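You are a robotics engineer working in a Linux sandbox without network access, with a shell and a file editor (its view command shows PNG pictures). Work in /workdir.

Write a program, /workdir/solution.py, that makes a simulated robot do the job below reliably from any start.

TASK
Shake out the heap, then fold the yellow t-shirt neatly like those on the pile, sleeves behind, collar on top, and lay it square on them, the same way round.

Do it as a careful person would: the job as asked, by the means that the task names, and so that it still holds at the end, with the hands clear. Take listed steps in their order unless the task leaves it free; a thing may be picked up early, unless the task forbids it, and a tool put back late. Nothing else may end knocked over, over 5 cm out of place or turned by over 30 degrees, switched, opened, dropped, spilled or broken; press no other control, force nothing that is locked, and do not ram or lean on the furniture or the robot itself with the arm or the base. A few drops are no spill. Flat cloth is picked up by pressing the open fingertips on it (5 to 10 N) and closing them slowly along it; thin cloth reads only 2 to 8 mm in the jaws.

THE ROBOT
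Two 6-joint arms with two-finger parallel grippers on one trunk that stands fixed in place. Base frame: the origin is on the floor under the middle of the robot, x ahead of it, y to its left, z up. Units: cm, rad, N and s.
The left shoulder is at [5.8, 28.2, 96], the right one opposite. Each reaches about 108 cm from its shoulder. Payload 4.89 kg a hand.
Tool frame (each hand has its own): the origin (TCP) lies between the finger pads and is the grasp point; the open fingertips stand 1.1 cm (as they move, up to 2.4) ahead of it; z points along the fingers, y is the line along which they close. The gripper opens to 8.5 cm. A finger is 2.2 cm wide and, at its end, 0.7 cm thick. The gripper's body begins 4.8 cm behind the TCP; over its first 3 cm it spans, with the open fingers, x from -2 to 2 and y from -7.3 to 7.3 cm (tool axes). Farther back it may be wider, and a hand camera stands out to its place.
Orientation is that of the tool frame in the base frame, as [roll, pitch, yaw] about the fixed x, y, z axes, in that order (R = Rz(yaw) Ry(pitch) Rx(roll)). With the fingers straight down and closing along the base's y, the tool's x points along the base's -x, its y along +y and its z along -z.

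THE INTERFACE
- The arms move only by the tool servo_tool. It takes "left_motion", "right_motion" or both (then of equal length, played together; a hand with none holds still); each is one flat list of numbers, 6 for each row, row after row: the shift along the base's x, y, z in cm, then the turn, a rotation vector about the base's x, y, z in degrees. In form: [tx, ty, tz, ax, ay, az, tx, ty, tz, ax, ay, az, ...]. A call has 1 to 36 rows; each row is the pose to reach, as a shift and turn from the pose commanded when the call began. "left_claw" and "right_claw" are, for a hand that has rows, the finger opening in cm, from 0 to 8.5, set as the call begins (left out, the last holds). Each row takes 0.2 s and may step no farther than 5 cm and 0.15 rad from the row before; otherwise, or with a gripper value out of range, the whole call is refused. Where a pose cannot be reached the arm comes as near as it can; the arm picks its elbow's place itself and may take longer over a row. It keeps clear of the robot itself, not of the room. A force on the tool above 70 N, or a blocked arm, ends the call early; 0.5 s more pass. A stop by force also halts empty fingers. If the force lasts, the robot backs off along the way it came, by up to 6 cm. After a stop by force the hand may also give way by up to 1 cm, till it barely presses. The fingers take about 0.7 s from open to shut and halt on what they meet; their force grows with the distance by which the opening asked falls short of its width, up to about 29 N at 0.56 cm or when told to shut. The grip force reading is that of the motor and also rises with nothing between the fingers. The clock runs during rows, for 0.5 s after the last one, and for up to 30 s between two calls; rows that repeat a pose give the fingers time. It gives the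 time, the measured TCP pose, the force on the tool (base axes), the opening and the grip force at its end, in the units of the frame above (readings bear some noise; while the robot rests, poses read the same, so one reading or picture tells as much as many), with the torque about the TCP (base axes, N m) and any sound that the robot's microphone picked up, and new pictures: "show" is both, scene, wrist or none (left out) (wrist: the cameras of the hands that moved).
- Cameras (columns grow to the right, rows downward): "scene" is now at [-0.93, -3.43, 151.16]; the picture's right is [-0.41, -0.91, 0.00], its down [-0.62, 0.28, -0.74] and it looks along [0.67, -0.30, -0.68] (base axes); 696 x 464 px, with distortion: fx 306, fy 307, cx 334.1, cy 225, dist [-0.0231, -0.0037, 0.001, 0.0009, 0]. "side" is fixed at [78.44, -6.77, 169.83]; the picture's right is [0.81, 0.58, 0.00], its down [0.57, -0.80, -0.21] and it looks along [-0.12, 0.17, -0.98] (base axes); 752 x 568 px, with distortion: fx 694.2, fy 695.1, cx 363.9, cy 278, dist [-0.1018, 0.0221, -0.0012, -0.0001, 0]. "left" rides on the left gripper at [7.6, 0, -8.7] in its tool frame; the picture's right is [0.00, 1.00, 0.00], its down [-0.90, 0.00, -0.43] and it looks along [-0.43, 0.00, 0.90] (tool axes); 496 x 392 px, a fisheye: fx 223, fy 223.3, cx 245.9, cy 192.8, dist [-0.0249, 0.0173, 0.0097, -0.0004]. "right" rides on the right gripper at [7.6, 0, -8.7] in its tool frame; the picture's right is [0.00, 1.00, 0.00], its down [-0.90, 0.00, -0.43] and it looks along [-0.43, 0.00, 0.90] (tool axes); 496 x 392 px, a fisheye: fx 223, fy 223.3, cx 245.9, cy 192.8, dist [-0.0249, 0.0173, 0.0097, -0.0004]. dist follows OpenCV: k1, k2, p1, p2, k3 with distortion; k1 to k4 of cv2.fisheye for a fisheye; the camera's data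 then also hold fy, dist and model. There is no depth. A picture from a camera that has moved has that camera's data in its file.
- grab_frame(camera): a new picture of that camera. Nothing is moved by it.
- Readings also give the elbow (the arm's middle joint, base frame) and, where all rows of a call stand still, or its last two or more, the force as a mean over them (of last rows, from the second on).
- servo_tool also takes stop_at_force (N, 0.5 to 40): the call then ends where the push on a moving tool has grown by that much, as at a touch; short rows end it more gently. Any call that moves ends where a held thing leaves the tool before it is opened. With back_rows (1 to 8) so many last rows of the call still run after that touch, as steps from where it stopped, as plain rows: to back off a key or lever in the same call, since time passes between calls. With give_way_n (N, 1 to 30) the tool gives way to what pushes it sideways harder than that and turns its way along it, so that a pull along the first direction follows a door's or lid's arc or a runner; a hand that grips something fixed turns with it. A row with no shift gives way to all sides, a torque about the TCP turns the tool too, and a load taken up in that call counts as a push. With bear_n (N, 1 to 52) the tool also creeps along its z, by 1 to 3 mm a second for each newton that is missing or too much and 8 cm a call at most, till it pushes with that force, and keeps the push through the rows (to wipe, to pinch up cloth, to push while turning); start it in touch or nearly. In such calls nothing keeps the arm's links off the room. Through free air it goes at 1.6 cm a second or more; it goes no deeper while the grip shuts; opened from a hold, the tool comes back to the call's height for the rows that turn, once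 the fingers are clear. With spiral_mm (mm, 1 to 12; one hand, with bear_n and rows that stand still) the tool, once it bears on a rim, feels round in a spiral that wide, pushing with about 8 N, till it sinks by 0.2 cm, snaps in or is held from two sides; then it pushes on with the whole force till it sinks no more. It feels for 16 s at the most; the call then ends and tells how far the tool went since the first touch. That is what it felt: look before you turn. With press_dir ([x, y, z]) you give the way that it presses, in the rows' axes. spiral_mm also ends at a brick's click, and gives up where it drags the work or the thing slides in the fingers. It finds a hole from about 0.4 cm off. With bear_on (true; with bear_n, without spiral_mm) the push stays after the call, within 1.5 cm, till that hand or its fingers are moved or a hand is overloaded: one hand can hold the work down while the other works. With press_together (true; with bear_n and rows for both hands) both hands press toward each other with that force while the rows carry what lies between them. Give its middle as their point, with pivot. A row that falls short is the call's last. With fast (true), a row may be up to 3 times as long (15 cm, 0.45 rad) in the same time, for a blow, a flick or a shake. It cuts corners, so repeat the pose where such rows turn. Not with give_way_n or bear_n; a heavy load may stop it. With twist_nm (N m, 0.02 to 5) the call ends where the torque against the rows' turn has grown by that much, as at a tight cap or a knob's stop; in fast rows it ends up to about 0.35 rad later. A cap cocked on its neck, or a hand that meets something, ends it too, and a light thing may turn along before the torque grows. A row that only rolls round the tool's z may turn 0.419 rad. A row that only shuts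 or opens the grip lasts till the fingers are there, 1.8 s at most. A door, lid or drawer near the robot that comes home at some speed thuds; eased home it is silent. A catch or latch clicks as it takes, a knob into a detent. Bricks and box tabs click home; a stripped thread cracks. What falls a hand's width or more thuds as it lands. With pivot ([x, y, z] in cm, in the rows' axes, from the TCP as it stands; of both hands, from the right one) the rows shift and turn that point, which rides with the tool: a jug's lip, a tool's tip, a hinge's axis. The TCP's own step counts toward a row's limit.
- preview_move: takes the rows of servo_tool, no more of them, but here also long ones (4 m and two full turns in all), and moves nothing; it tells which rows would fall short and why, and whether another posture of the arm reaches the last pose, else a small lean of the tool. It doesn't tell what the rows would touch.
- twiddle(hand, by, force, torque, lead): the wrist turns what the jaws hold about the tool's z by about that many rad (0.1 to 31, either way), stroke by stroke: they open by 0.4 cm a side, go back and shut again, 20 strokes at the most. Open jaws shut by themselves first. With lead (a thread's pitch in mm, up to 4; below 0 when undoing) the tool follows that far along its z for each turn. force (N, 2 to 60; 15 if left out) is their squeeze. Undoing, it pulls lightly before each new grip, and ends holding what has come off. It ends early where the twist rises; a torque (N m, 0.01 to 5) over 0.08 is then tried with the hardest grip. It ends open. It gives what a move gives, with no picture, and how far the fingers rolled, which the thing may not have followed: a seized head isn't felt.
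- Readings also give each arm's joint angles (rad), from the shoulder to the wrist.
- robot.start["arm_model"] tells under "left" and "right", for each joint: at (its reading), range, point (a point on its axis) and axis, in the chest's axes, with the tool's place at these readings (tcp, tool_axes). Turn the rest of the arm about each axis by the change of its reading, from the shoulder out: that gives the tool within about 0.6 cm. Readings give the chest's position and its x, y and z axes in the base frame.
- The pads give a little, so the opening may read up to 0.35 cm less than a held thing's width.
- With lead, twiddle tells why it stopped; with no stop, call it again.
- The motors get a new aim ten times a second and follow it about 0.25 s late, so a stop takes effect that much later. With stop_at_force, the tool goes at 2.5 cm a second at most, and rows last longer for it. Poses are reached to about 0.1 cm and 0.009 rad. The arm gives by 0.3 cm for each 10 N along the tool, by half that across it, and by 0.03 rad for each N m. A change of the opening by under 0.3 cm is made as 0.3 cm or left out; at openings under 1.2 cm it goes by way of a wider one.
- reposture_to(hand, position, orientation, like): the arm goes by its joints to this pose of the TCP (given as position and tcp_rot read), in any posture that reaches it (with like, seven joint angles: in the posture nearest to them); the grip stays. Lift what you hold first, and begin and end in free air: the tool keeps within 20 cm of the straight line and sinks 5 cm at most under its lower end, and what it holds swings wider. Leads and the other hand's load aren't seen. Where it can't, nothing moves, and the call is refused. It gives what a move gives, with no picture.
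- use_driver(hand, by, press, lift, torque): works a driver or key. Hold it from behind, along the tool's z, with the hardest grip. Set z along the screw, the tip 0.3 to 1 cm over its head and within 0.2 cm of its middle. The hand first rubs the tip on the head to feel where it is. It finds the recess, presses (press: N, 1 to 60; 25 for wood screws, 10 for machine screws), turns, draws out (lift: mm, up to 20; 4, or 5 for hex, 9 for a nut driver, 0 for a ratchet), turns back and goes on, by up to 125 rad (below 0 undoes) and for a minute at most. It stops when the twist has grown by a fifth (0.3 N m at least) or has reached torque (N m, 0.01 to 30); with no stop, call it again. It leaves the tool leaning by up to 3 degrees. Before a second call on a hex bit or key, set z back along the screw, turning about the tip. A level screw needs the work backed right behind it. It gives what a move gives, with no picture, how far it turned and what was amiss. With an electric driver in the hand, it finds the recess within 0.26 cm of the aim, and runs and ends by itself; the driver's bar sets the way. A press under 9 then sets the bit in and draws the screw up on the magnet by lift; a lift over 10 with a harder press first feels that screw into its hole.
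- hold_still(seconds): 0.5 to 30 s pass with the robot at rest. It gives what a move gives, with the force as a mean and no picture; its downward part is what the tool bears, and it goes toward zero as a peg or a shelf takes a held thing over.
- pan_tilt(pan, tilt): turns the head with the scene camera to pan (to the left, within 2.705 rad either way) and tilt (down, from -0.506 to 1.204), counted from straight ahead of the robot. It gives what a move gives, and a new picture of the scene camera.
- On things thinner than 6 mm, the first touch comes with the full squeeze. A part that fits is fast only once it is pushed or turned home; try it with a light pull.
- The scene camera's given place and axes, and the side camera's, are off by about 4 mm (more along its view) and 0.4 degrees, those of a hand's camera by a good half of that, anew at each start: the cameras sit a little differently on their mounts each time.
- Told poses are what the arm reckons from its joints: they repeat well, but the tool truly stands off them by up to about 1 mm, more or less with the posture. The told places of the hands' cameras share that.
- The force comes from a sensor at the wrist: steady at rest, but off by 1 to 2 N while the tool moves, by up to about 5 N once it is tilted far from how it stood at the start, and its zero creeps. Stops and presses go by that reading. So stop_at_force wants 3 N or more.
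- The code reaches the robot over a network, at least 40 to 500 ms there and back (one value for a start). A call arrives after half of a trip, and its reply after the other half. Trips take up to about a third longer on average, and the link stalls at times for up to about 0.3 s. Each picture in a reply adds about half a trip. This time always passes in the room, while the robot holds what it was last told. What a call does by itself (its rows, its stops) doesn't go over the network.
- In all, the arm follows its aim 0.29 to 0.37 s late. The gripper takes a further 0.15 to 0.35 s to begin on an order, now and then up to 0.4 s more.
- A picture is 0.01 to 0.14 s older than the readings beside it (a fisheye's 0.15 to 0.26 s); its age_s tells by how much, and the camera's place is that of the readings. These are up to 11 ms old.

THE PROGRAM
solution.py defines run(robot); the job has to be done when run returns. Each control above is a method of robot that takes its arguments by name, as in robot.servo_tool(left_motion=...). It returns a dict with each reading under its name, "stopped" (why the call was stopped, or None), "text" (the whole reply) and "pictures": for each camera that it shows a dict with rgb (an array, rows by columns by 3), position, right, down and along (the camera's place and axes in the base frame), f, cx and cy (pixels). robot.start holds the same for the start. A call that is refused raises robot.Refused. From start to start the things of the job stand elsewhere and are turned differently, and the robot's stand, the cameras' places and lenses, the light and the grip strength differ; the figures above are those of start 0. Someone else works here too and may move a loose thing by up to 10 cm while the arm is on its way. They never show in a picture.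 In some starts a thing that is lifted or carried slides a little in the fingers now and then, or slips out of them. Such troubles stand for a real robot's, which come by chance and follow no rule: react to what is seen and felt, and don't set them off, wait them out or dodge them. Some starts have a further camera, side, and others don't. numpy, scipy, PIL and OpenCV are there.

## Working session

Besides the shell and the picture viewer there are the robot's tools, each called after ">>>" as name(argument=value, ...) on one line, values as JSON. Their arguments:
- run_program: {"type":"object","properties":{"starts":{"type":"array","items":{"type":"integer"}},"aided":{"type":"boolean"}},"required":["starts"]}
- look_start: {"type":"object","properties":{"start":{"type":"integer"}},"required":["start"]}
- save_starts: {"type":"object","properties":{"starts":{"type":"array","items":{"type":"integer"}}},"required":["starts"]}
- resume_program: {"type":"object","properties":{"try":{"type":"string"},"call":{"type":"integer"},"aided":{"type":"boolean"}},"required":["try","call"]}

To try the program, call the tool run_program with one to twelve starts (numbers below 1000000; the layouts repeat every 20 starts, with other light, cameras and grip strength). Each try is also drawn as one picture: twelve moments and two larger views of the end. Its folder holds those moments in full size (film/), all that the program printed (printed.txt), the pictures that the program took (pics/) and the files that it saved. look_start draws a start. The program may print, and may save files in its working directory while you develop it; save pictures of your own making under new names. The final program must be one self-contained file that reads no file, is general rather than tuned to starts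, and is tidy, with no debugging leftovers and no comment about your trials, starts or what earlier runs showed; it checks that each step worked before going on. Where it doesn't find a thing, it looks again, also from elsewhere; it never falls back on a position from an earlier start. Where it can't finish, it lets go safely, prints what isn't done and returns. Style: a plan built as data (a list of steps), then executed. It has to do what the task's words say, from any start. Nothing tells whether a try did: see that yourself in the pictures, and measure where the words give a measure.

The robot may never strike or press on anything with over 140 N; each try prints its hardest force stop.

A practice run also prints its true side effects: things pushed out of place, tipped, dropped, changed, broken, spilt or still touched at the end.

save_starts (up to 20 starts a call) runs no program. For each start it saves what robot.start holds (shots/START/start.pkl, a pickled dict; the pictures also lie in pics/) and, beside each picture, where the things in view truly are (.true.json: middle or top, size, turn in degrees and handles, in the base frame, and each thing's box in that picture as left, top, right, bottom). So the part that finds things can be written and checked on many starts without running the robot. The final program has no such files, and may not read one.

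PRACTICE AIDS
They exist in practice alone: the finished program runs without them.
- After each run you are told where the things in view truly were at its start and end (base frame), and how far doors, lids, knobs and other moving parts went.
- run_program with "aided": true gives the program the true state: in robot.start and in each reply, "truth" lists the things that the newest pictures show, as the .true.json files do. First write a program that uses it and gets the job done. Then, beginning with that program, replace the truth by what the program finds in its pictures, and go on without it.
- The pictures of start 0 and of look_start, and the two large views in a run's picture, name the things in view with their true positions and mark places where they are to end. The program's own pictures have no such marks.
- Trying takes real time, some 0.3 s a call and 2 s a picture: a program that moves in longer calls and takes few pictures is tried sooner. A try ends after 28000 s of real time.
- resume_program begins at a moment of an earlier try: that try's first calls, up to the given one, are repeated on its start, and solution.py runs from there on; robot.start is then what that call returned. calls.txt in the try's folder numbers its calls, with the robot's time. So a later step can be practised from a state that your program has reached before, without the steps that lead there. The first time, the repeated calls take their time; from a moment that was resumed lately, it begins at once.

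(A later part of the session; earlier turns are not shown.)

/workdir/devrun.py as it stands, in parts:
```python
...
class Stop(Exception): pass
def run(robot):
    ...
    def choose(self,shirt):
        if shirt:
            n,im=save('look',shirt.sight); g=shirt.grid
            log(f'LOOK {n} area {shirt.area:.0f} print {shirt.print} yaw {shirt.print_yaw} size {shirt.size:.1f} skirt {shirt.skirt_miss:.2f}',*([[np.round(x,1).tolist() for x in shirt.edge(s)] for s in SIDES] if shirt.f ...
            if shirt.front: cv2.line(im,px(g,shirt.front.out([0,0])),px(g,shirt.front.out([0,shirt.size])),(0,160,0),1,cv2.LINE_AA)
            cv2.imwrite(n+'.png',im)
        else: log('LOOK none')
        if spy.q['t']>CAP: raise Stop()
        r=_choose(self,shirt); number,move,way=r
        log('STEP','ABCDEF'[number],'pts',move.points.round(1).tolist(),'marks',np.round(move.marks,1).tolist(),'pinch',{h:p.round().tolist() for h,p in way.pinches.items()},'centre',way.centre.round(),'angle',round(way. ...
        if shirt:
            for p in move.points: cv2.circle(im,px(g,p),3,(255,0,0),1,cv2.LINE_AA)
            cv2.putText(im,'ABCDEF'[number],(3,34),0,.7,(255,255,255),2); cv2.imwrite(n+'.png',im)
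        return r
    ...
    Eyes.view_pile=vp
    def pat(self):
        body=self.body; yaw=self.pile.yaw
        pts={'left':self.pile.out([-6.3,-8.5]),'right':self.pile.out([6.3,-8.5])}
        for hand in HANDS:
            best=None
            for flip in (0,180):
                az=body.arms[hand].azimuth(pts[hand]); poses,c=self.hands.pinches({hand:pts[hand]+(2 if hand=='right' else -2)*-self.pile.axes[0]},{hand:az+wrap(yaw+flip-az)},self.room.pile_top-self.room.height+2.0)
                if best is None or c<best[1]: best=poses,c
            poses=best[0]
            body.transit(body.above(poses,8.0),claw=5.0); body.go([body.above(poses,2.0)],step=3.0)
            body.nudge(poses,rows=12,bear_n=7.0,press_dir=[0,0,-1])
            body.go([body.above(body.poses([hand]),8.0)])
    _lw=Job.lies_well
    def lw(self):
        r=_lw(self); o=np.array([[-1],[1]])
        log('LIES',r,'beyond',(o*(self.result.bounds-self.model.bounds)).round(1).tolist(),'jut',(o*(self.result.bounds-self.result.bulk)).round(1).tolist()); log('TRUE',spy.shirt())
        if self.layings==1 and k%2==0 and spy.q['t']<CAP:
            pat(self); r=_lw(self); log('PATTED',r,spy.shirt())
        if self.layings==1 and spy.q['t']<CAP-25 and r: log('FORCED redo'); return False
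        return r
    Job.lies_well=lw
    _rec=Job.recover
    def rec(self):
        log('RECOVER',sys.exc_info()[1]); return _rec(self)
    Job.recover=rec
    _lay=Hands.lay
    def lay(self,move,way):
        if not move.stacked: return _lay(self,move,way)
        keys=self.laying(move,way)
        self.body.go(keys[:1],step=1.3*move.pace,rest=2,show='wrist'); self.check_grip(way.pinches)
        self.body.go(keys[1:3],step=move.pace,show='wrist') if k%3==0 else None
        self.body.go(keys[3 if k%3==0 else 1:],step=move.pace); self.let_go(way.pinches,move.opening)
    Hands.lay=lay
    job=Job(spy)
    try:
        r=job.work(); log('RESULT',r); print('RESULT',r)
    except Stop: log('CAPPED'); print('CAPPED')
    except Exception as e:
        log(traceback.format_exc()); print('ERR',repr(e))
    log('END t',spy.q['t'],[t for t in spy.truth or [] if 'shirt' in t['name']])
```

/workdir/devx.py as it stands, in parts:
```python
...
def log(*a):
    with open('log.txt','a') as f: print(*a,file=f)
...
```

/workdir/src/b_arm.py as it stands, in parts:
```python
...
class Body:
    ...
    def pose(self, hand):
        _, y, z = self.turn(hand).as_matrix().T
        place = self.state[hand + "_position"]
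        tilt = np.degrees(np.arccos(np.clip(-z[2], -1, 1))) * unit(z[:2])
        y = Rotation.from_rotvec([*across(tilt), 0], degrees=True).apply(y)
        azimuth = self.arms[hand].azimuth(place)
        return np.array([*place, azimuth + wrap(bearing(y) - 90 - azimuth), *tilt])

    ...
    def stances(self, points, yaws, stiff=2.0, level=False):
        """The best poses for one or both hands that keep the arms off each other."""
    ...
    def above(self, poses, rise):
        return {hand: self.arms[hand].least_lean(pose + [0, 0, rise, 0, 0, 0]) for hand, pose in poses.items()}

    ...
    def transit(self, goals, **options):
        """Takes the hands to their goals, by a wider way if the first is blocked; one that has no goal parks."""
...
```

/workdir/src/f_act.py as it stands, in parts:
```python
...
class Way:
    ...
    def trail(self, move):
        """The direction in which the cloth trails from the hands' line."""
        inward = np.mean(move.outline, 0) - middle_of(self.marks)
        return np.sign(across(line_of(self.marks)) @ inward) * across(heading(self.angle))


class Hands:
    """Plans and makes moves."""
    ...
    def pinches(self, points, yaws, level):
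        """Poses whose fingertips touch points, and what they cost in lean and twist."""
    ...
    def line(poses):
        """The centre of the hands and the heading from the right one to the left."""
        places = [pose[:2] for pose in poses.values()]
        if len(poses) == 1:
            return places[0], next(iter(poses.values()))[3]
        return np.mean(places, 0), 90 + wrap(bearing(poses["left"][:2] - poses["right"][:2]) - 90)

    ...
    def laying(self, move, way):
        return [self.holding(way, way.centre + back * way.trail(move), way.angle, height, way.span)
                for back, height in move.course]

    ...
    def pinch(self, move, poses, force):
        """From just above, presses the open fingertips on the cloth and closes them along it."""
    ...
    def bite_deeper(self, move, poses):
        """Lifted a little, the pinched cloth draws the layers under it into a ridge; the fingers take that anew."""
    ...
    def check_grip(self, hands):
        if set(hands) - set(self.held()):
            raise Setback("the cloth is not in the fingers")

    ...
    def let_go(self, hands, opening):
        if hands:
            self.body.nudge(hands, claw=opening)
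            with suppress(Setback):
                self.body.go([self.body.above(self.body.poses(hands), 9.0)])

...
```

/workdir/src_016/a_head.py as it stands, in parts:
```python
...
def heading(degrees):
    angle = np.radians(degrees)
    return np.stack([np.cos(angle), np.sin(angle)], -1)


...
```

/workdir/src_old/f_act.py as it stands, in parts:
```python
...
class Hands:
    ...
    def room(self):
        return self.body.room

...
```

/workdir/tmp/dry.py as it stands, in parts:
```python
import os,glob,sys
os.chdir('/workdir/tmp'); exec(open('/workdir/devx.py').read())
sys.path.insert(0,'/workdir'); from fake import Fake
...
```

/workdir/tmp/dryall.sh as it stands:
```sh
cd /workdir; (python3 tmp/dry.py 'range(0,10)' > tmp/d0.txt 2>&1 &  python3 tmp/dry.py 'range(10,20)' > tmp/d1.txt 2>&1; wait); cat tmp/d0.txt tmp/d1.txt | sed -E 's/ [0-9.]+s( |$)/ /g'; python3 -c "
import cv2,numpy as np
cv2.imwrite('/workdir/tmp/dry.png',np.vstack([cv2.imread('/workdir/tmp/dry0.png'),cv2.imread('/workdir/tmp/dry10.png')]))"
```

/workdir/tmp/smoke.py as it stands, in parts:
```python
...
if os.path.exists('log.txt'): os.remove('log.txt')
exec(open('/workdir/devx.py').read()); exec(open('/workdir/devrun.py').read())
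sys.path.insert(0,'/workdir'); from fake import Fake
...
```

```bash
cd /workdir; for s in 536 558 589 620 644; do echo == $s; awk '/^STEP F/{f=1} f&&/^(STEP F|#)/{print} /^LIES/{if(f){exit}}' runs/016_start$s/log.txt | sed -E 's/c[0-9.]+ w[0-9]+ //; s/F\[[^]]*\] //g' | cut -c1-230; done; python3 tmp/splay.py 016 | cut -c1-200
```

```text
== 536
STEP F pts [[92.0, 12.0], [79.4, 11.8]] marks [[-6.3, 0.0], [6.3, 0.0]] pinch {'left': [92.0, 12.0, 77.0, 16.0, 0.0, 0.0], 'right': [79.0, 12.0, 77.0, 1.0, 30.0, 1.0]} centre [40. 24.] angle 92 side -1.0 span 12.6
#61 servo 21 {'left_claw': 5.0, 'show': 'wrist'} t204.3  |l [92.0, 12.0, 85.5] (16, 5, -2) w5.0 |r [78.5, 11.7, 85.6] (1, 29, 0) w5.0
#62 servo 3 {} t206.0  |l [92.1, 12.0, 76.7] (16, 2, 0) w5.0 |r [78.7, 11.7, 76.7] (1, 30, 0) w5.0
#63 servo 2 {'bear_n': 7.2} t207.3  |l [92.0, 12.0, 76.6] (16, 2, 0) w5.04 |r [78.7, 11.8, 76.7] (1, 30, 0) w5.04
#64 servo 6 {'bear_n': 7.2, 'left_claw': 0.0} t214.3  |l [92.1, 11.8, 76.9] (16, 2, 0) w0.49 |r [78.7, 11.6, 76.9] (1, 30, 0) w0.65
#65 servo 2 {} t215.6  |l [92.0, 11.9, 79.2] (16, 2, 0) w0.43 |r [78.7, 11.6, 79.0] (1, 29, 0) w0.65
#66 servo 1 {'left_claw': 4.5} t217.3  |l [92.0, 11.9, 79.2] (16, 2, 0) w4.45 |r [78.7, 11.6, 79.0] (1, 29, 0) w4.55
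#67 servo 1 {} t218.4  |l [92.0, 12.1, 76.7] (16, 3, -1) w4.48 |r [78.6, 11.7, 76.8] (1, 30, 0) w4.55
#68 servo 2 {'bear_n': 4.4} t219.7  |l [92.0, 12.1, 76.8] (16, 3, -1) w4.48 |r [78.5, 11.7, 76.8] (1, 30, 0) w4.55
#69 servo 6 {'bear_n': 4.4, 'left_claw': 0.0} t223.0  |l [92.0, 11.9, 77.1] (16, 2, -1) w0.68 |r [78.6, 11.6, 77.0] (1, 29, 1) w0.72
#70 servo 1 {} t224.1  |l [92.0, 12.0, 77.9] (16, 2, -1) w0.65 |r [78.6, 11.5, 77.9] (1, 30, 0) w0.68
#71 servo 30 {} t231.3  |l [64.5, 31.5, 107.6] (136, 0, 0) w0.65 |r [64.9, 18.3, 107.6] (91, 1, 5) w0.68
#72 servo 3 {'show': 'wrist'} t232.9  |l [64.6, 31.2, 106.6] (137, 0, 0) w0.65 |r [65.0, 18.5, 106.6] (91, -3, 11) w0.68
#73 servo 17 {} t237.5  |l [40.0, 30.4, 83.6] (106, 1, -5) w0.65 |r [40.4, 17.8, 83.5] (91, 0, 24) w0.68
#74 servo 1 {'left_claw': 5.0} t239.9  |l [40.0, 30.4, 83.6] (106, 1, -5) w5.04 |r [40.4, 17.8, 83.6] (91, 0, 23) w5.0
#75 servo 2 {} t241.3  |l [39.9, 30.4, 92.5] (106, 1, -5) w5.04 |r [40.3, 17.8, 92.5] (91, 0, 23) w5.0
#76 servo 23 {'left_claw': 8.5, 'show': 'wrist'} t246.8  |l [59.1, 32.9, 106.3] (-54, 0, 0) w8.51 |r [57.8, -46.5, 108.0] (-5, 0, 0) w8.51
#77 servo 20 {'left_claw': 8.5, 'show': 'wrist'} t252.0  |l [48.6, 71.8, 108.0] (34, 0, 0) w8.51 |r [49.5, 20.8, 106.3] (139, 0, 0) w8.51
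== 558
STEP F pts [[83.5, 19.2], [71.0, 17.4]] marks [[-6.3, 0.0], [6.3, 0.0]] pinch {'left': [83.0, 19.0, 77.0, 8.0, 0.0, 0.0], 'right': [70.0, 17.0, 77.0, 8.0, 35.0, 5.0]} centre [38. 36.] angle 86 side -1.0 span 12.6
#62 servo 17 {'left_claw': 5.0, 'show': 'wrist'} t189.3  |l [83.4, 19.3, 85.6] (8, 0, 0) w4.99 |r [70.1, 17.2, 85.6] (8, 34, 5) w4.99
#63 servo 3 {} t190.9  |l [83.5, 19.2, 76.6] (8, 0, 0) w4.99 |r [70.2, 17.2, 76.8] (8, 34, 4) w4.99
#64 servo 2 {'bear_n': 7.0} t192.1  |l [83.5, 19.2, 76.5] (8, 0, 0) w4.99 |r [70.2, 17.2, 76.8] (8, 34, 4) w5.03
#65 servo 6 {'bear_n': 7.0, 'left_claw': 0.0} t199.0  |l [83.5, 19.0, 76.8] (8, 0, 0) w0.59 |r [70.2, 17.1, 77.0] (8, 34, 5) w0.66
#66 servo 2 {} t200.3  |l [83.5, 19.2, 79.2] (8, 0, 0) w0.59 |r [70.1, 17.1, 79.2] (8, 34, 4) w0.62
#67 servo 1 {'left_claw': 4.5} t201.9  |l [83.5, 19.1, 79.2] (8, 0, 0) w4.52 |r [70.1, 17.1, 79.2] (8, 34, 4) w4.56
#68 servo 1 {} t203.0  |l [83.5, 19.2, 76.6] (8, 0, 0) w4.52 |r [70.1, 17.3, 76.8] (8, 34, 4) w4.56
#69 servo 2 {'bear_n': 4.1} t204.2  |l [83.4, 19.2, 76.6] (8, 0, 0) w4.52 |r [70.1, 17.3, 76.8] (8, 34, 4) w4.56
#70 servo 6 {'bear_n': 4.1, 'left_claw': 0.0} t211.2  |l [83.5, 19.0, 76.8] (8, 0, 0) w0.7 |r [70.2, 17.1, 77.0] (8, 35, 5) w0.66
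#71 servo 1 {} t212.3  |l [83.5, 19.2, 78.1] (8, 0, 0) w0.7 |r [70.1, 17.1, 78.0] (8, 34, 5) w0.66
#72 servo 29 {} t219.1  |l [62.5, 41.4, 107.8] (85, 0, 0) w0.7 |r [61.6, 27.9, 107.9] (85, -10, 27) w0.62
#73 servo 5 {'show': 'wrist'} t221.1  |l [62.4, 40.9, 106.9] (85, 0, 0) w0.7 |r [61.6, 28.3, 106.9] (86, 5, 35) w0.62
#74 servo 9 {'show': 'wrist'} t223.9  |l [51.0, 41.6, 93.9] (116, 3, -5) w0.7 |r [50.1, 29.2, 94.0] (85, 0, 17) w0.62
#75 servo 9 {} t226.7  |l [38.1, 42.6, 83.8] (86, 0, -11) w0.7 |r [37.2, 30.0, 83.7] (86, -2, 23) w0.62
#76 servo 1 {'left_claw': 5.0} t229.0  |l [38.0, 42.6, 83.8] (86, 0, -11) w4.99 |r [37.2, 30.0, 83.7] (86, -2, 24) w5.07
#77 servo 2 {} t230.3  |l [38.0, 42.6, 92.8] (86, 0, -11) w4.99 |r [37.2, 30.0, 92.7] (86, -2, 24) w5.07
#78 servo 25 {'left_claw': 8.5, 'show': 'wrist'} t236.2  |l [53.8, 36.3, 106.6] (-87, 0, 0) w8.5 |r [57.8, -46.5, 108.1] (-5, 0, 0) w8.5
#79 servo 22 {'left_claw': 8.5, 'show': 'wrist'} t241.6  |l [54.7, 33.8, 106.6] (70, 0, 0) w8.5 |r [57.8, -46.5, 108.0] (-5, 0, 0) w8.5
== 589
STEP F pts [[90.4, 6.9], [77.8, 6.8]] marks [[-6.3, 0.0], [6.3, 0.0]] pinch {'left': [90.0, 7.0, 77.0, -172.0, -0.0, -0.0], 'right': [77.0, 7.0, 77.0, 1.0, 30.0, 0.0]} centre [37. 19.] angle 98 side -1.0 span 12.6
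#73 servo 30 {'left_claw': 5.0, 'show': 'wrist'} t236.7  |l [90.5, 7.0, 85.6] (-171, 5, -2) w5.04 |r [77.0, 6.8, 85.6] (0, 30, 0) w5.04
#74 servo 3 {} t238.0  |l [90.3, 6.9, 76.8] (-172, 3, -1) w5.04 |r [77.0, 6.8, 76.7] (0, 30, 0) w5.04
#75 servo 2 {'bear_n': 8.3} t239.1  |l [90.3, 7.0, 76.5] (-172, 3, -1) w5.08 |r [77.0, 6.8, 76.7] (0, 30, 0) w5.08
#76 servo 6 {'bear_n': 8.3, 'left_claw': 0.0} t245.8  |l [90.4, 6.7, 76.8] (-172, 3, -1) w0.79 |r [77.0, 6.6, 77.0] (0, 30, 0) w0.72
#77 servo 2 {} t247.1  |l [90.3, 6.8, 79.1] (-172, 2, -1) w0.76 |r [77.0, 6.7, 79.2] (0, 29, 0) w0.68
#78 servo 1 {'left_claw': 4.5} t248.6  |l [90.3, 6.8, 79.1] (-172, 2, -1) w4.55 |r [77.0, 6.7, 79.2] (0, 29, 0) w4.48
#79 servo 1 {} t249.5  |l [90.3, 7.0, 76.7] (-172, 3, -1) w4.55 |r [77.0, 6.7, 76.8] (0, 29, 0) w4.48
#80 servo 2 {'bear_n': 6.0} t250.6  |l [90.3, 7.0, 76.6] (-172, 2, -1) w4.55 |r [77.0, 6.7, 76.8] (0, 29, 0) w4.48
#81 servo 6 {'bear_n': 6.0, 'left_claw': 0.0} t254.7  |l [90.4, 6.8, 76.8] (-172, 3, -1) w0.72 |r [77.0, 6.6, 77.1] (0, 30, 0) w0.79
#82 servo 1 {} t255.9  |l [90.3, 6.8, 78.0] (-171, 2, -1) w0.68 |r [77.0, 6.6, 78.2] (0, 29, 0) w0.76
#83 servo 29 {} t263.4  |l [60.0, 29.1, 107.5] (-74, 0, 0) w0.68 |r [62.0, 15.9, 107.6] (98, 3, 11) w0.72
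#84 servo 5 {'show': 'wrist'} t266.1  |l [60.1, 28.8, 106.6] (-74, 0, 0) w0.68 |r [61.9, 16.3, 106.5] (98, -12, 12) w0.72
#85 servo 17 {} t270.3  |l [35.8, 25.2, 83.5] (-74, 0, 0) w0.68 |r [37.8, 12.6, 83.5] (98, -15, 9) w0.72
#86 servo 1 {'left_claw': 5.0} t272.4  |l [35.8, 25.1, 83.5] (-74, 0, 0) w4.97 |r [37.7, 12.6, 83.4] (98, -15, 9) w5.0
#87 servo 2 {} t274.3  |l [35.9, 25.1, 92.5] (-74, 0, 0) w4.97 |r [37.7, 12.6, 92.4] (98, -15, 9) w5.0
#88 servo 17 {'left_claw': 8.5, 'show': 'wrist'} t279.3  |l [52.2, 21.2, 106.2] (-60, 0, 0) w8.51 |r [57.8, -46.5, 108.0] (-5, 0, 0) w8.48
#89 servo 20 {'left_claw': 8.5, 'show': 'wrist'} t284.2  |l [48.6, 71.8, 108.1] (35, 0, 0) w8.51 |r [47.1, 17.4, 106.2] (138, 0, 0) w8.48
== 620
STEP F pts [[82.0, 1.8], [69.4, 2.3]] marks [[-6.3, 0.0], [6.3, 0.0]] pinch {'left': [82.0, 2.0, 77.0, -175.0, -10.0, -1.0], 'right': [69.0, 2.0, 77.0, -2.0, 15.0, -1.0]} centre [40. 13.] angle 91 side -1.0 span 12.6
#63 servo 30 {'left_claw': 5.0, 'show': 'wrist'} t203.4  |l [82.2, 1.8, 85.7] (-174, -7, -2) w5.05 |r [69.0, 2.3, 85.6] (-2, 14, 0) w5.05
#64 servo 3 {} t205.0  |l [82.2, 1.8, 76.7] (-174, -9, -1) w5.05 |r [68.9, 2.3, 76.7] (-1, 15, 0) w5.05
#65 servo 2 {'bear_n': 6.8} t206.3  |l [82.3, 1.8, 76.5] (-174, -9, -1) w5.05 |r [68.9, 2.3, 76.6] (-1, 15, 0) w5.05
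#66 servo 6 {'bear_n': 6.8, 'left_claw': 0.0} t210.1  |l [82.3, 1.6, 76.8] (-174, -9, 0) w0.61 |r [68.9, 2.1, 77.0] (-1, 15, 0) w0.49
#67 servo 2 {} t211.4  |l [82.1, 1.7, 79.2] (-174, -10, -1) w0.61 |r [69.0, 2.1, 79.3] (-2, 14, 0) w0.49
#68 servo 1 {'left_claw': 4.5} t213.2  |l [82.1, 1.7, 79.2] (-174, -10, -1) w4.48 |r [69.0, 2.1, 79.3] (-2, 14, 0) w4.48
#69 servo 1 {} t214.3  |l [82.3, 1.8, 76.7] (-174, -10, -1) w4.48 |r [68.9, 2.3, 76.8] (-2, 14, 0) w4.52
#70 servo 2 {'bear_n': 4.2} t215.5  |l [82.3, 1.8, 76.6] (-174, -10, -1) w4.48 |r [68.9, 2.3, 76.8] (-2, 14, 0) w4.52
#71 servo 6 {'bear_n': 4.2, 'left_claw': 0.0} t219.5  |l [82.3, 1.6, 76.8] (-174, -10, -1) w0.84 |r [68.9, 2.1, 77.0] (-2, 15, 0) w0.68
#72 servo 2 {} t220.9  |l [82.1, 1.8, 78.1] (-174, -10, -1) w0.8 |r [69.0, 2.2, 78.1] (-2, 14, 0) w0.68
#73 servo 26 {} t227.1  |l [64.3, 20.3, 107.9] (-81, 0, 0) w0.8 |r [64.5, 7.1, 107.9] (91, -2, 11) w0.65
#74 servo 3 {'show': 'wrist'} t228.7  |l [64.3, 20.0, 107.0] (-81, 0, 0) w0.8 |r [64.5, 7.4, 107.0] (90, -2, 17) w0.65
#75 servo 17 {} t233.1  |l [39.8, 19.5, 83.8] (-81, 0, 0) w0.8 |r [40.1, 6.9, 83.9] (91, -7, 16) w0.65
#76 servo 1 {'left_claw': 5.0} t234.8  |l [39.8, 19.5, 83.9] (-81, 0, 0) w5.05 |r [40.0, 7.0, 84.0] (90, -7, 16) w5.05
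#77 servo 2 {} t236.0  |l [39.7, 19.5, 92.8] (-81, 0, 0) w5.05 |r [40.0, 6.9, 92.8] (90, -7, 16) w5.05
#78 servo 16 {'left_claw': 8.5, 'show': 'wrist'} t240.1  |l [55.8, 13.5, 106.7] (-66, 0, 0) w8.51 |r [57.8, -46.5, 108.0] (-4, 0, 0) w8.51
#79 servo 19 {'left_claw': 8.5, 'show': 'wrist'} t245.0  |l [48.6, 71.8, 108.0] (35, 0, 0) w8.51 |r [49.8, 10.3, 106.6] (132, 0, 0) w8.51
== 644
STEP F pts [[78.2, 8.8], [66.1, 5.4]] marks [[-6.3, 0.0], [6.3, 0.0]] pinch {'left': [78.0, 9.0, 76.0, -164.0, -5.0, -1.0], 'right': [66.0, 5.0, 76.0, 16.0, 14.0, 4.0]} centre [33. -0.] angle 88 side -1.0 span 12.6
#85 servo 14 {'left_claw': 5.0, 'show': 'wrist'} t287.3  |l [78.3, 8.8, 85.4] (-164, -4, -1) w5.0 |r [65.7, 5.3, 85.5] (15, 14, 4) w5.04
#86 servo 3 {} t288.8  |l [78.4, 8.8, 76.6] (-164, -4, -1) w5.04 |r [65.8, 5.2, 76.6] (15, 14, 4) w5.04
#87 servo 2 {'bear_n': 6.7} t290.0  |l [78.4, 8.8, 76.5] (-164, -4, -1) w5.04 |r [65.7, 5.2, 76.6] (15, 14, 4) w5.04
#88 servo 6 {'bear_n': 6.7, 'left_claw': 0.0} t296.8  |l [78.5, 8.6, 76.9] (-164, -4, -1) w0.61 |r [65.8, 5.1, 76.9] (16, 14, 4) w0.61
#89 servo 2 {} t298.0  |l [78.2, 8.8, 79.1] (-164, -4, -1) w0.61 |r [65.7, 5.1, 79.1] (15, 14, 3) w0.61
#90 servo 1 {'left_claw': 4.5} t299.6  |l [78.2, 8.8, 79.1] (-164, -4, -1) w4.54 |r [65.6, 5.1, 79.1] (15, 14, 3) w4.54
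#91 servo 1 {} t300.6  |l [78.4, 8.9, 76.6] (-163, -4, -1) w4.57 |r [65.8, 5.3, 76.7] (15, 14, 4) w4.57
#92 servo 2 {'bear_n': 4.8} t301.8  |l [78.4, 8.9, 76.7] (-163, -4, -1) w4.54 |r [65.8, 5.2, 76.7] (15, 14, 4) w4.54
#93 servo 6 {'bear_n': 4.8, 'left_claw': 0.0} t305.6  |l [78.5, 8.7, 77.0] (-163, -4, -1) w0.68 |r [65.8, 5.1, 76.9] (15, 14, 4) w0.68
#94 servo 1 {} t306.5  |l [78.3, 8.8, 77.9] (-164, -4, -1) w0.68 |r [65.7, 5.1, 77.9] (15, 14, 4) w0.68
#95 servo 21 {} t311.6  |l [57.7, 5.1, 107.6] (-92, 0, 0) w0.65 |r [57.2, -7.9, 107.6] (87, 0, 11) w0.68
#96 servo 4 {'show': 'wrist'} t313.4  |l [57.7, 4.9, 106.6] (-92, 0, 0) w0.65 |r [57.2, -7.8, 106.6] (87, -10, 15) w0.68
#97 servo 17 {} t317.7  |l [33.2, 5.8, 83.5] (-92, 0, 0) w0.65 |r [32.6, -6.7, 83.5] (87, 10, 14) w0.68
#98 servo 1 {'left_claw': 5.0} t319.4  |l [33.2, 5.9, 83.5] (-92, 0, 0) w5.04 |r [32.6, -6.7, 83.5] (87, 10, 14) w5.04
#99 servo 2 {} t320.6  |l [33.2, 5.9, 92.5] (-92, 0, 0) w5.04 |r [32.6, -6.7, 92.5] (87, 10, 14) w5.04
#100 servo 16 {'left_claw': 8.5, 'show': 'wrist'} t324.6  |l [46.6, -0.8, 106.2] (-83, 0, 0) w8.53 |r [57.8, -46.5, 108.0] (-5, 0, 0) w8.53
#101 servo 18 {'left_claw': 8.5, 'show': 'wrist'} t329.2  |l [48.6, 71.8, 108.0] (34, 0, 0) w8.53 |r [42.9, -3.6, 106.3] (127, 0, 0) w8.53
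016 536 edges+- [[10.0, 9.0], 0.5] [[9.4, 8.6], 0.3] marks [-6.3, 6.3] w [0.65, 0.68]
       [-2.9, 3.3, 1.0, -2.8, -0.4] -> [-9.4, 10.5, 0.8, -0.9, -0.4] -> [-11.4, 11.2, 0.8, 0.1, -0.1]
       LIES False beyond [[1.1, 1.3], [1.9, 0.2]] jut [[0.9, 0.8], [1.4, 0.3]]
016 558 edges+- [[10.5, 9.0], 0.4] [[8.1, 8.5], 0.2] marks [-6.3, 6.3] w [0.7, 0.62]
       [-1.0, 3.2, 3.7, -6.3, -0.7] -> [-4.2, 5.2, 1.6, -0.6, -0.4] -> [-3.2, 8.5, 3.1, 0.2, 1.7]
       LIES True beyond [[0.5, 1.1], [1.6, 1.6]] jut [[0.6, 1.1], [1.4, 1.5]]
016 589 edges+- [[9.9, 9.4], 1.1] [[8.7, 8.5], 0.4] marks [-6.3, 6.3] w [0.68, 0.72]
       [-2.7, 2.5, 9.9, 4.0, -0.3] -> [-7.1, 8.7, 6.5, 0.0, 0.6] -> [-7.9, 8.9, 6.4, -0.4, 0.6]
       LIES False beyond [[0.6, 2.1], [2.3, 0.3]] jut [[1.0, 1.6], [2.0, 0.9]]
016 620 edges+- [[10.9, 10.3], 1.0] [[7.7, 8.4], 0.2] marks [-6.3, 6.3] w [0.8, 0.65]
       [-2.3, 3.4, -1.8, -2.1, -1.1] -> [-11.3, 4.6, 0.6, -0.1, -1.7] -> [-12.4, 6.3, 1.7, 0.5, -1.3]
       LIES False beyond [[2.6, 1.7], [1.9, 0.8]] jut [[1.4, 1.2], [2.0, 1.0]]
016 644 edges+- [[8.9, 7.6], 0.4] [[9.8, 9.0], 0.2] marks [-6.3, 6.3] w [0.65, 0.68]
       [-2.9, 2.7, -7.0, -1.0, 0.7] -> [-9.9, 6.5, -3.8, 1.8, 1.0] -> [-10.7, 8.6, -3.6, 2.3, 1.1]
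       LIES False beyond [[1.6, 0.6], [1.4, 0.9]] jut [[1.1, 0.8], [1.5, 0.9]]
016 666 edges+- [[9.7, 9.0], 0.2] [[9.4, 9.3], 0.9] marks [-6.3, 6.3] w [0.71, 0.68]
       [-2.9, 3.7, -5.3, -10.1, 0.1] -> [-5.4, 6.6, -1.6, -6.5, 0.0] -> [-5.7, 8.4, -2.1, -6.5, 0.3]
       LIES False beyond [[0.6, 1.6], [2.2, 0.2]] jut [[0.3, 1.1], [2.1, 0.5]]
016 687 edges+- [[10.6, 8.9], 0.3] [[8.8, 9.2], 0.3] marks [-6.3, 6.3] w [0.72, 0.72]
       [-2.6, 4.8, -4.4, -9.6, -0.1] -> [-7.1, 7.8, -1.5, -5.7, 0.4] -> [-6.4, 8.5, -1.7, -5.0, 1.1]
       LIES False beyond [[1.2, 1.0], [1.2, 0.5]] jut [[1.1, 1.6], [1.7, 0.8]]
016 711 edges+- [[10.1, 8.9], 0.3] [[8.5, 9.2], 0.3] marks [-6.3, 6.3] w [0.63, 0.63]
       [-2.0, 3.1, -0.6, -5.9, -0.1] -> [-5.2, 4.4, 1.8, -0.1, -1.2] -> [-6.0, 5.3, 2.1, -0.2, -1.9]
       LIES True beyond [[0.8, 0.6], [-0.2, 1.6]] jut [[0.7, 0.9], [0.3, 1.5]]
016 735 edges+- [[9.3, 9.7], 0.4] [[10.2, 7.5], 0.5] marks [-6.3, 6.3] w [0.69, 0.69]
       [-3.2, 3.6, 0.4, 7.6, -1.4] -> [-7.2, 8.9, 0.1, 0.3, -0.2] -> [-8.9, 9.4, -0.8, -0.1, -1.0]
       LIES False beyond [[2.8, 1.9], [1.7, 0.9]] jut [[2.2, 2.4], [1.9, 0.8]]
```

```bash
cd /workdir; cat > devvar.py <<'EOF'
# F variants for experiments
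VAR=dict(gap=12.6,drag=False)
_fop=fold_onto_pile
def fop(job,shirt):
    global HAND_GAP
    HAND_GAP=VAR['gap']; ms=_fop(job,shirt)
    for m in ms:
        m.drag=VAR['drag']; rise=job.room.pile_top-job.room.height
        if m.drag: m.course=[(27,13.5),(20,9.5+rise),(13,8.5+rise),(4.5,4.8+rise),(0,1.9+rise)]
    return ms
PLAN[-1].moves=fop
_lift=Hands.lifting; _hold=Hands.holding; STIFF=[False]
def holding(self,way,centre,angle,height,span):
    if span>14 or len(way.pinches)<2: return _hold(self,way,centre,angle,height,span)
    turn = angle - self.line(way.pinches)[1]
    points = {hand: [*(centre + self.body.arms[hand].side * span / 2 * heading(angle)), self.room.height + TIPS + height] for hand in way.pinches}
    yaws = {hand: pose[3] + turn for hand, pose in way.pinches.items()}
    return self.body.stances(points, yaws, 3.0, level=True)
Hands.holding=holding
def lifting(self,move,way):
    if not getattr(move,'drag',False): return _lift(self,move,way)
    centre,angle=self.line(way.pinches)
    tr=lambda a: replace(way,angle=a).trail(move)
    t0=centre-11*tr(angle); t1=way.centre+(move.course[0][0]+10)*tr(way.angle)
    st=[(centre,angle,7.0),(centre,angle,16.0),(centre-21*tr(angle),angle,13.0)]
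    for s in np.linspace(0,1,int(abs(way.angle-angle)/20)+2)[1:]:
        a=angle+s*(way.angle-angle); st.append((t0+s*(t1-t0)-10*tr(a),a,13.0))
    return [self.holding(way,c,a,h,way.span) for c,a,h in st]
Hands.lifting=lifting
EOF
sed -e "s#exec(open('/workdir/devx.py').read())#exec(open('/workdir/devx.py').read()); exec(open('/workdir/devvar.py').read()); VAR.update(eval(os.environ.get('VAR','{}')))#" -i tmp/dry.py
for v in "{'gap':8.6,'drag':False}" "{'gap':8.6,'drag':True}" "{'gap':11.5,'drag':True}"; do echo $v; VAR=$v bash tmp/dryall.sh | sed -E 's/^([0-9]+ [0-9]+).*\| E[^|]*/\1 /'; done
```

```text
{'gap':8.6,'drag':False}
0 191 | F 1>91 [30/15 0/20] L45/30 m-0.1 
1 193 | F 7>93 [0/10 7/20] L45/30 m0.1 
2 185 | F 8>88 [0/0 0/35] L40/30 m0.2 
3 191 | F 7>103 [0/14 0/20] L35/30 m0.1 
4 190 | F 14>88 [0/10 0/19] L30/30 m0.1 
5 186 | F 1>82 [7/5 0/30] L45/30 m-0.4 
6 189 | F 1>85 [37/15 0/20] L45/25 m-0.7 
7 188 | F 15>92 [0/10 0/20] L30/30 m0.1 
8 185 | F 8>83 [7/5 0/30] L45/30 m0.2 
9 188 | F 1>99 [7/5 0/30] L45/30 m-0.4 
10 185 | F 0>90 [14/15 0/20] L35/30 m0.1 
11 191 | F 7>91 [0/10 7/20] L35/30 m0.1 
12 190 | F 7>92 [7/10 7/20] L45/30 m0.1 
13 190 | F -3>76 [7/0 45/45] L45/45 m-0.5 
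14 187 | F 1>87 [7/5 0/30] L45/30 m-0.5 
15 183 | F 1>80 [0/15 0/40] L45/45 m-0.1 
16 188 | F 0>92 [14/14 0/20] L35/30 m0.1 
17 185 | F 8>89 [0/0 0/35] L40/30 m0.2 
18 181 | F 0>87 [0/25 7/24] L45/45 m0.2 
19 192 | F -8>75 [7/15 0/20] L35/30 m0.1 
{'gap':8.6,'drag':True}
0 191 | F 1>91 [30/15 0/20] L40/30 m0.1 
1 193 | F 7>93 [0/10 7/20] L40/30 m0.1 
2 186 | F 8>88 [0/0 0/35] L35/30 m0.1 
3 191 | F 7>103 [0/14 0/20] L35/30 m0.1 
4 190 | F 14>88 [0/10 0/19] L30/30 m0.1 
5 187 | F 1>82 [7/5 0/30] L45/30 m0.4 
6 189 | F 1>85 [37/15 0/20] L40/25 m0.1 
7 189 | F 15>92 [0/10 0/20] L30/30 m0.1 
8 185 | F 8>83 [7/5 0/30] L45/30 m0.4 
9 188 | F 1>99 [7/5 0/30] L40/30 m0.3 
10 186 | F 0>90 [14/15 0/20] L45/30 m0.1 
11 191 | F 7>91 [0/10 7/20] L30/30 m0.1 
12 190 | F 7>92 [7/10 7/20] L40/30 m0.1 
13 195 
14 187 | F 1>87 [7/5 0/30] L45/30 m0.4 
15 183 | F 1>80 [0/15 0/40] L45/45 m0.3 
16 188 | F 0>92 [14/14 0/20] L45/30 m0.1 
17 184 | F 8>89 [0/15 0/35] L45/45 m0.3 
18 183 | F 0>87 [15/15 0/20] L45/30 m-0.1 
19 193 | F -8>75 [7/15 0/20] L40/30 m0.1 
{'gap':11.5,'drag':True}
0 191 | F -0>91 [7/5 7/20] L30/20 m0.1 
1 192 | F 7>93 [0/5 0/20] L35/20 m0.1 
2 184 | F 8>88 [0/5 0/35] L40/35 m0.3 
3 191 | F 7>103 [0/10 0/20] L30/20 m0.1 
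4 190 | F 14>88 [0/5 0/20] L25/20 m0.1 
5 184 | F 1>82 [0/5 0/35] L40/35 m-0.0 
6 189 | F 0>85 [45/10 0/20] L35/15 m0.1 
7 189 | F 15>92 [0/5 0/20] L25/20 m0.1 
8 183 | F 8>83 [0/4 0/35] L45/35 m0.3 
9 188 | F 1>99 [0/5 0/35] L40/35 m0.2 
10 184 | F -0>90 [0/15 0/20] L45/35 m0.1 
11 190 | F 7>91 [0/5 0/20] L30/20 m0.1 
12 190 | F 7>92 [0/5 0/20] L30/20 m0.1 
13 195 
14 187 | F 1>87 [15/0 0/30] L45/20 m0.0 
15 183 | F 1>80 [0/5 0/35] L45/35 m0.3 
16 187 | F -0>92 [0/14 0/20] L45/35 m0.1 
17 184 | F 8>89 [0/10 0/30] L35/35 m0.3 
18 182 | F -0>87 [0/20 0/20] L45/35 m0.3 
19 191 | F -8>75 [7/19 0/20] L40/40 m0.1 
```

```bash
cd /workdir; cp devrun.py tmp/devrun_016.py; python3 - <<'EOF'
s=open('devrun.py').read()
a=s.index('    def pat(self):'); b=s.index('    _lw=Job.lies_well')
s=s[:a]+s[b:]
a=s.index("        if self.layings==1 and k%2==0"); b=s.index("    Job.lies_well=lw")
s=s[:a]+"        return r or ONCE\n"+s[b:]
a=s.index("    _lay=Hands.lay"); b=s.index("    job=Job(spy)")
s=s[:a]+'''    _make=Hands.make
    def make(self,shirt,move,way):
        if not move.stacked: return _make(self,shirt,move,way)
        body, hands = self.body, list(way.pinches)
        body.transit(body.above(way.pinches, 9.0), claw=move.opening, rest=1, show="wrist")
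        self.pinch(move, way.pinches, PRESS); self.bite_deeper(move, way.pinches); self.check_grip(hands)
        up,down=self.lifting(move,way),self.laying(move,way)
        if getattr(move,'drag',False): parts=[(up[:2],3.1),(up[2:3],3.1),(up[3:]+down[:1],3.1),(down[1:],2.3)]
        else: parts=[(up[:2],3.1),(up[2:]+down[:1],3.1),(down[1:],2.3)]
        for i,(keys,step) in enumerate(parts):
            body.go(keys,step=step,**(dict(show='wrist') if i<len(parts)-1 else {})); self.check_grip(hands)
        self.let_go(way.pinches,move.opening); return way
    Hands.make=make
    VAR.update([dict(gap=8.6,drag=False),dict(gap=8.6,drag=True),dict(gap=11.5,drag=True)][k%3]); log('VAR',VAR)
'''+s[b:]
s=s.replace('CAP=385','CAP=275; ONCE=True')
open('devrun.py','w').write(s)
EOF
cat > solution.py <<'EOF'
exec(open('/workdir/devx.py').read())
exec(open('/workdir/devvar.py').read())
exec(open('/workdir/devrun.py').read())
EOF
sed -i "s#exec(open('/workdir/devx.py').read()); exec(open('/workdir/devrun.py').read())#exec(open('/workdir/solution.py').read())#" tmp/smoke.py
python3 tmp/smoke.py 405 | cut -c1-220; python3 tmp/smoke.py 458 | cut -c1-220
```

```text
RESULT True
VAR {'gap': 8.6, 'drag': False}
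LOOK 01_look area 930 print [73.31512261  4.49991984] yaw -90.63735559145599 size 49.3 skirt 1.86 [[12.4, 9.2], 0.2] [[7.9, 8.9], 0.2]
PILE -0.6 bounds [[-10.2, -11.5], [10.4, 11.3]] bulk [[-9.5, -10.7], [10.1, 10.7]] mark [-0.5 -6.9] board [43.  18.4] -7.9 [23.6 28.6] top 78.8 73.8
STEP F pts [[76.9, 6.1], [68.3, 6.3]] marks [[-4.3, 0.0], [4.3, 0.0]] pinch {'left': [78.0, 6.0, 77.0, -1.0, -25.0, 1.0], 'right': [68.0, 6.0, 77.0, -1.0, 20.0, -1.0]} centre [35. 19.] angle 82 span 8.6
PILE 1.5 bounds [[-11.1, -13.0], [10.2, 12.6]] bulk [[-10.3, -11.9], [9.8, 10.9]] mark [-0.9 -8.8] board [43.  18.4] -7.9 [23.6 28.6] top 78.8 73.8
LIES True beyond [[0.9, 1.4], [-0.2, 1.3]] jut [[0.7, 1.1], [0.4, 1.6]]
TRUE {'name': 'yellow t-shirt', 'centre': [75.1, 7.2, 77.5], 'corners': [[63.8, 5.5, 75.1], [69.9, -4.1, 74.1], [84.3, 6.4, 74.7], [81.5, 18.3, 74.3]], 'top_z': 87.1, 'own_corners': [[75.3, 15.2, 74.2], [77.5, 7.6, 74.2]
RESULT True
END t 41.2 [{'name': 'yellow t-shirt', 'centre': [75.1, 7.2, 77.5], 'corners': [[63.8, 5.5, 75.1], [69.9, -4.1, 74.1], [84.3, 6.4, 74.7], [81.5, 18.3, 74.3]], 'top_z': 87.1, 'own_corners': [[75.3, 15.2, 74.2], [77.5, 7.6

ERR IndexError('pop from empty list')
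VAR {'gap': 11.5, 'drag': True}
LOOK 01_look area 886 print [73.70337455 30.07954267] yaw -91.23354030092885 size 48.2 skirt 1.86 [[11.3, 7.8], 0.3] [[9.0, 9.0], 0.2]
PILE -0.6 bounds [[-9.7, -13.2], [11.1, 10.3]] bulk [[-9.4, -11.0], [10.0, 9.2]] mark [-1.  -8.1] board [46.7 35.8] -3.7 [23.6 28.5] top 79.2 73.8
STEP D pts [[82.6, 55.0], [81.3, 12.1]] marks [[-8.0, 1.6], [-8.2, 44.6]] pinch {'left': [83.0, 55.0, 77.0, -92.0, -0.0, -0.0], 'right': [81.0, 22.0, 77.0, 88.0, 1.0, 40.0]} centre [84. 44.] angle 105 span 43.0
LOOK none
STEP A pts [[51.3, 29.5]] marks [[0.0, 0.0]] pinch {'left': [51.0, 30.0, 83.0, -4.0, 0.0, -0.0]} centre [66. 26.] angle -30 span 0.0
LOOK 03_look area 1222 print None yaw None size 0.0 skirt 0.73
STEP A pts [[74.7, 41.6]] marks [[0.0, 0.0]] pinch {'left': [75.0, 42.0, 77.0, -65.0, 0.0, -0.0]} centre [66. 26.] angle -30 span 0.0
LOOK 04_look area 886 print [73.70337455 30.07954267] yaw -91.23354030092885 size 48.2 skirt 1.86 [[11.3, 7.8], 0.3] [[9.0, 9.0], 0.2]
PILE -0.6 bounds [[-9.7, -13.2], [11.1, 10.3]] bulk [[-9.4, -11.0], [10.0, 9.2]] mark [-1.  -8.1] board [46.7 35.8] -3.7 [23.6 28.5] top 79.2 73.8
STEP D pts [[82.6, 55.0], [81.3, 12.1]] marks [[-8.0, 1.6], [-8.2, 44.6]] pinch {'left': [83.0, 55.0, 77.0, -92.0, -0.0, -0.0], 'right': [81.0, 22.0, 77.0, 88.0, 1.0, 40.0]} centre [84. 44.] angle 105 span 43.0
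Traceback (most recent call last):
IndexError: pop from empty list

END t 103.4 [{'name': 'yellow t-shirt', 'centre': [78.5, 21.9, 77.5], 'corners': [[67.1, 22.7, 75.1], [70.9, 12.0, 74.1], [87.3, 19.0, 74.7], [83.6, 32.9, 74.4]], 'top_z': 87.1, 'own_corners': [[80.5, 29.6, 74.2], [80.9,
```

```bash
cd /workdir; python3 - <<'EOF'
s=open('devvar.py').read()
s=s.replace("""    for m in ms:
        m.drag=VAR['drag']; rise=job.room.pile_top-job.room.height
        if m.drag: m.course=[(27,13.5),(20,9.5+rise),(13,8.5+rise),(4.5,4.8+rise),(0,1.9+rise)]
    return ms""","""    if ms and VAR['drag']:
        rise=job.room.pile_top-job.room.height; m0=ms[0]; m0.cost=60; ms=[m0]
        for cost,bend in ((0,0.0),(15,0.35),(30,0.7)):
            m=replace(m0,cost=cost,course=[(27,13.5),(20,9.5+rise),(13,8.5+rise),(4.5,4.8+rise),(0,1.9+rise)]); m.drag=True; m.bend=bend; ms.append(m)
    return ms""")
s=s.replace("""    t0=centre-11*tr(angle);""","""    a0=angle+move.bend*(way.angle-angle); t0=centre-11*tr(a0);""")
s=s.replace("(centre-21*tr(angle),angle,13.0)]","(centre-21*tr(a0),a0,13.0)]")
s=s.replace("int(abs(way.angle-angle)/20)+2","int(abs(way.angle-a0)/20)+2").replace("a=angle+s*(way.angle-angle)","a=a0+s*(way.angle-a0)")
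open('devvar.py','w').write(s)
s=open('devrun.py').read()
s=s.replace("'span',round(way.span,1))","'span',round(way.span,1),'drag',getattr(move,'bend',None))")
open('devrun.py','w').write(s)
EOF
python3 tmp/smoke.py 458 | cut -c1-250; VAR="{'gap':8.6,'drag':True}" bash tmp/dryall.sh | sed -E 's/^([0-9]+ [0-9]+).*\| E[^|]*/\1 /'
```

```text
RESULT True
VAR {'gap': 11.5, 'drag': True}
LOOK 01_look area 886 print [73.70337455 30.07954267] yaw -91.23354030092885 size 48.2 skirt 1.86 [[11.3, 7.8], 0.3] [[9.0, 9.0], 0.2]
PILE -0.6 bounds [[-9.7, -13.2], [11.1, 10.3]] bulk [[-9.4, -11.0], [10.0, 9.2]] mark [-1.  -8.1] board [46.7 35.8] -3.7 [23.6 28.5] top 79.2 73.8
STEP F pts [[79.3, 32.7], [67.8, 32.7]] marks [[-5.8, 0.0], [5.8, 0.0]] pinch {'left': [80.0, 33.0, 77.0, 0.0, -25.0, -0.0], 'right': [67.0, 33.0, 77.0, 23.0, 14.0, 6.0]} centre [37. 36.] angle 86 span 11.5 drag 0.35
PILE 1.5 bounds [[-11.6, -15.1], [10.4, 10.3]] bulk [[-10.5, -13.3], [10.1, 8.9]] mark [  0.2 -10.6] board [46.7 35.8] -3.7 [23.6 28.5] top 79.2 73.8
LIES True beyond [[1.9, 1.9], [-0.7, 0.0]] jut [[1.1, 1.8], [0.3, 1.4]]
TRUE {'name': 'yellow t-shirt', 'centre': [78.5, 21.9, 77.5], 'corners': [[67.1, 22.7, 75.1], [70.9, 12.0, 74.1], [87.3, 19.0, 74.7], [83.6, 32.9, 74.4]], 'top_z': 87.1, 'own_corners': [[80.5, 29.6, 74.2], [80.9, 21.7, 74.2], [68.4, 22.1, 74.1], [86.
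RESULT True
END t 42.0 [{'name': 'yellow t-shirt', 'centre': [78.5, 21.9, 77.5], 'corners': [[67.1, 22.7, 75.1], [70.9, 12.0, 74.1], [87.3, 19.0, 74.7], [83.6, 32.9, 74.4]], 'top_z': 87.1, 'own_corners': [[80.5, 29.6, 74.2], [80.9, 21.7, 74.2], [68.4, 22.1, 74.1

0 191 | F 1>91 [30/15 0/20] L40/30 m0.1 
1 193 | F 7>93 [0/10 7/20] L40/30 m0.1 
2 186 | F 8>88 [0/0 0/35] L35/30 m0.1 
3 191 | F 7>103 [0/14 0/20] L35/30 m0.1 
4 190 | F 14>88 [0/10 0/19] L30/30 m0.1 
5 187 | F 1>82 [7/5 0/30] L45/30 m0.4 
6 189 | F 1>85 [37/15 0/20] L40/25 m0.1 
7 189 | F 15>92 [0/10 0/20] L30/30 m0.1 
8 185 | F 8>83 [7/5 0/30] L45/30 m0.4 
9 188 | F 1>99 [7/5 0/30] L40/30 m0.3 
10 186 | F 0>90 [14/15 0/20] L45/30 m0.1 
11 191 | F 7>91 [0/10 7/20] L30/30 m0.1 
12 190 | F 7>92 [7/10 7/20] L40/30 m0.1 
13 187 | F -3>76 [0/15 52/45] L45/45 m-1.0 
14 187 | F 1>87 [7/5 0/30] L45/30 m0.4 
15 183 | F 1>80 [0/15 0/40] L45/45 m0.3 
16 188 | F 0>92 [14/14 0/20] L45/30 m0.1 
17 184 | F 8>89 [0/15 0/35] L45/45 m0.3 
18 183 | F 0>87 [15/15 0/20] L45/30 m-0.1 
19 193 | F -8>75 [7/15 0/20] L40/30 m0.1 
```

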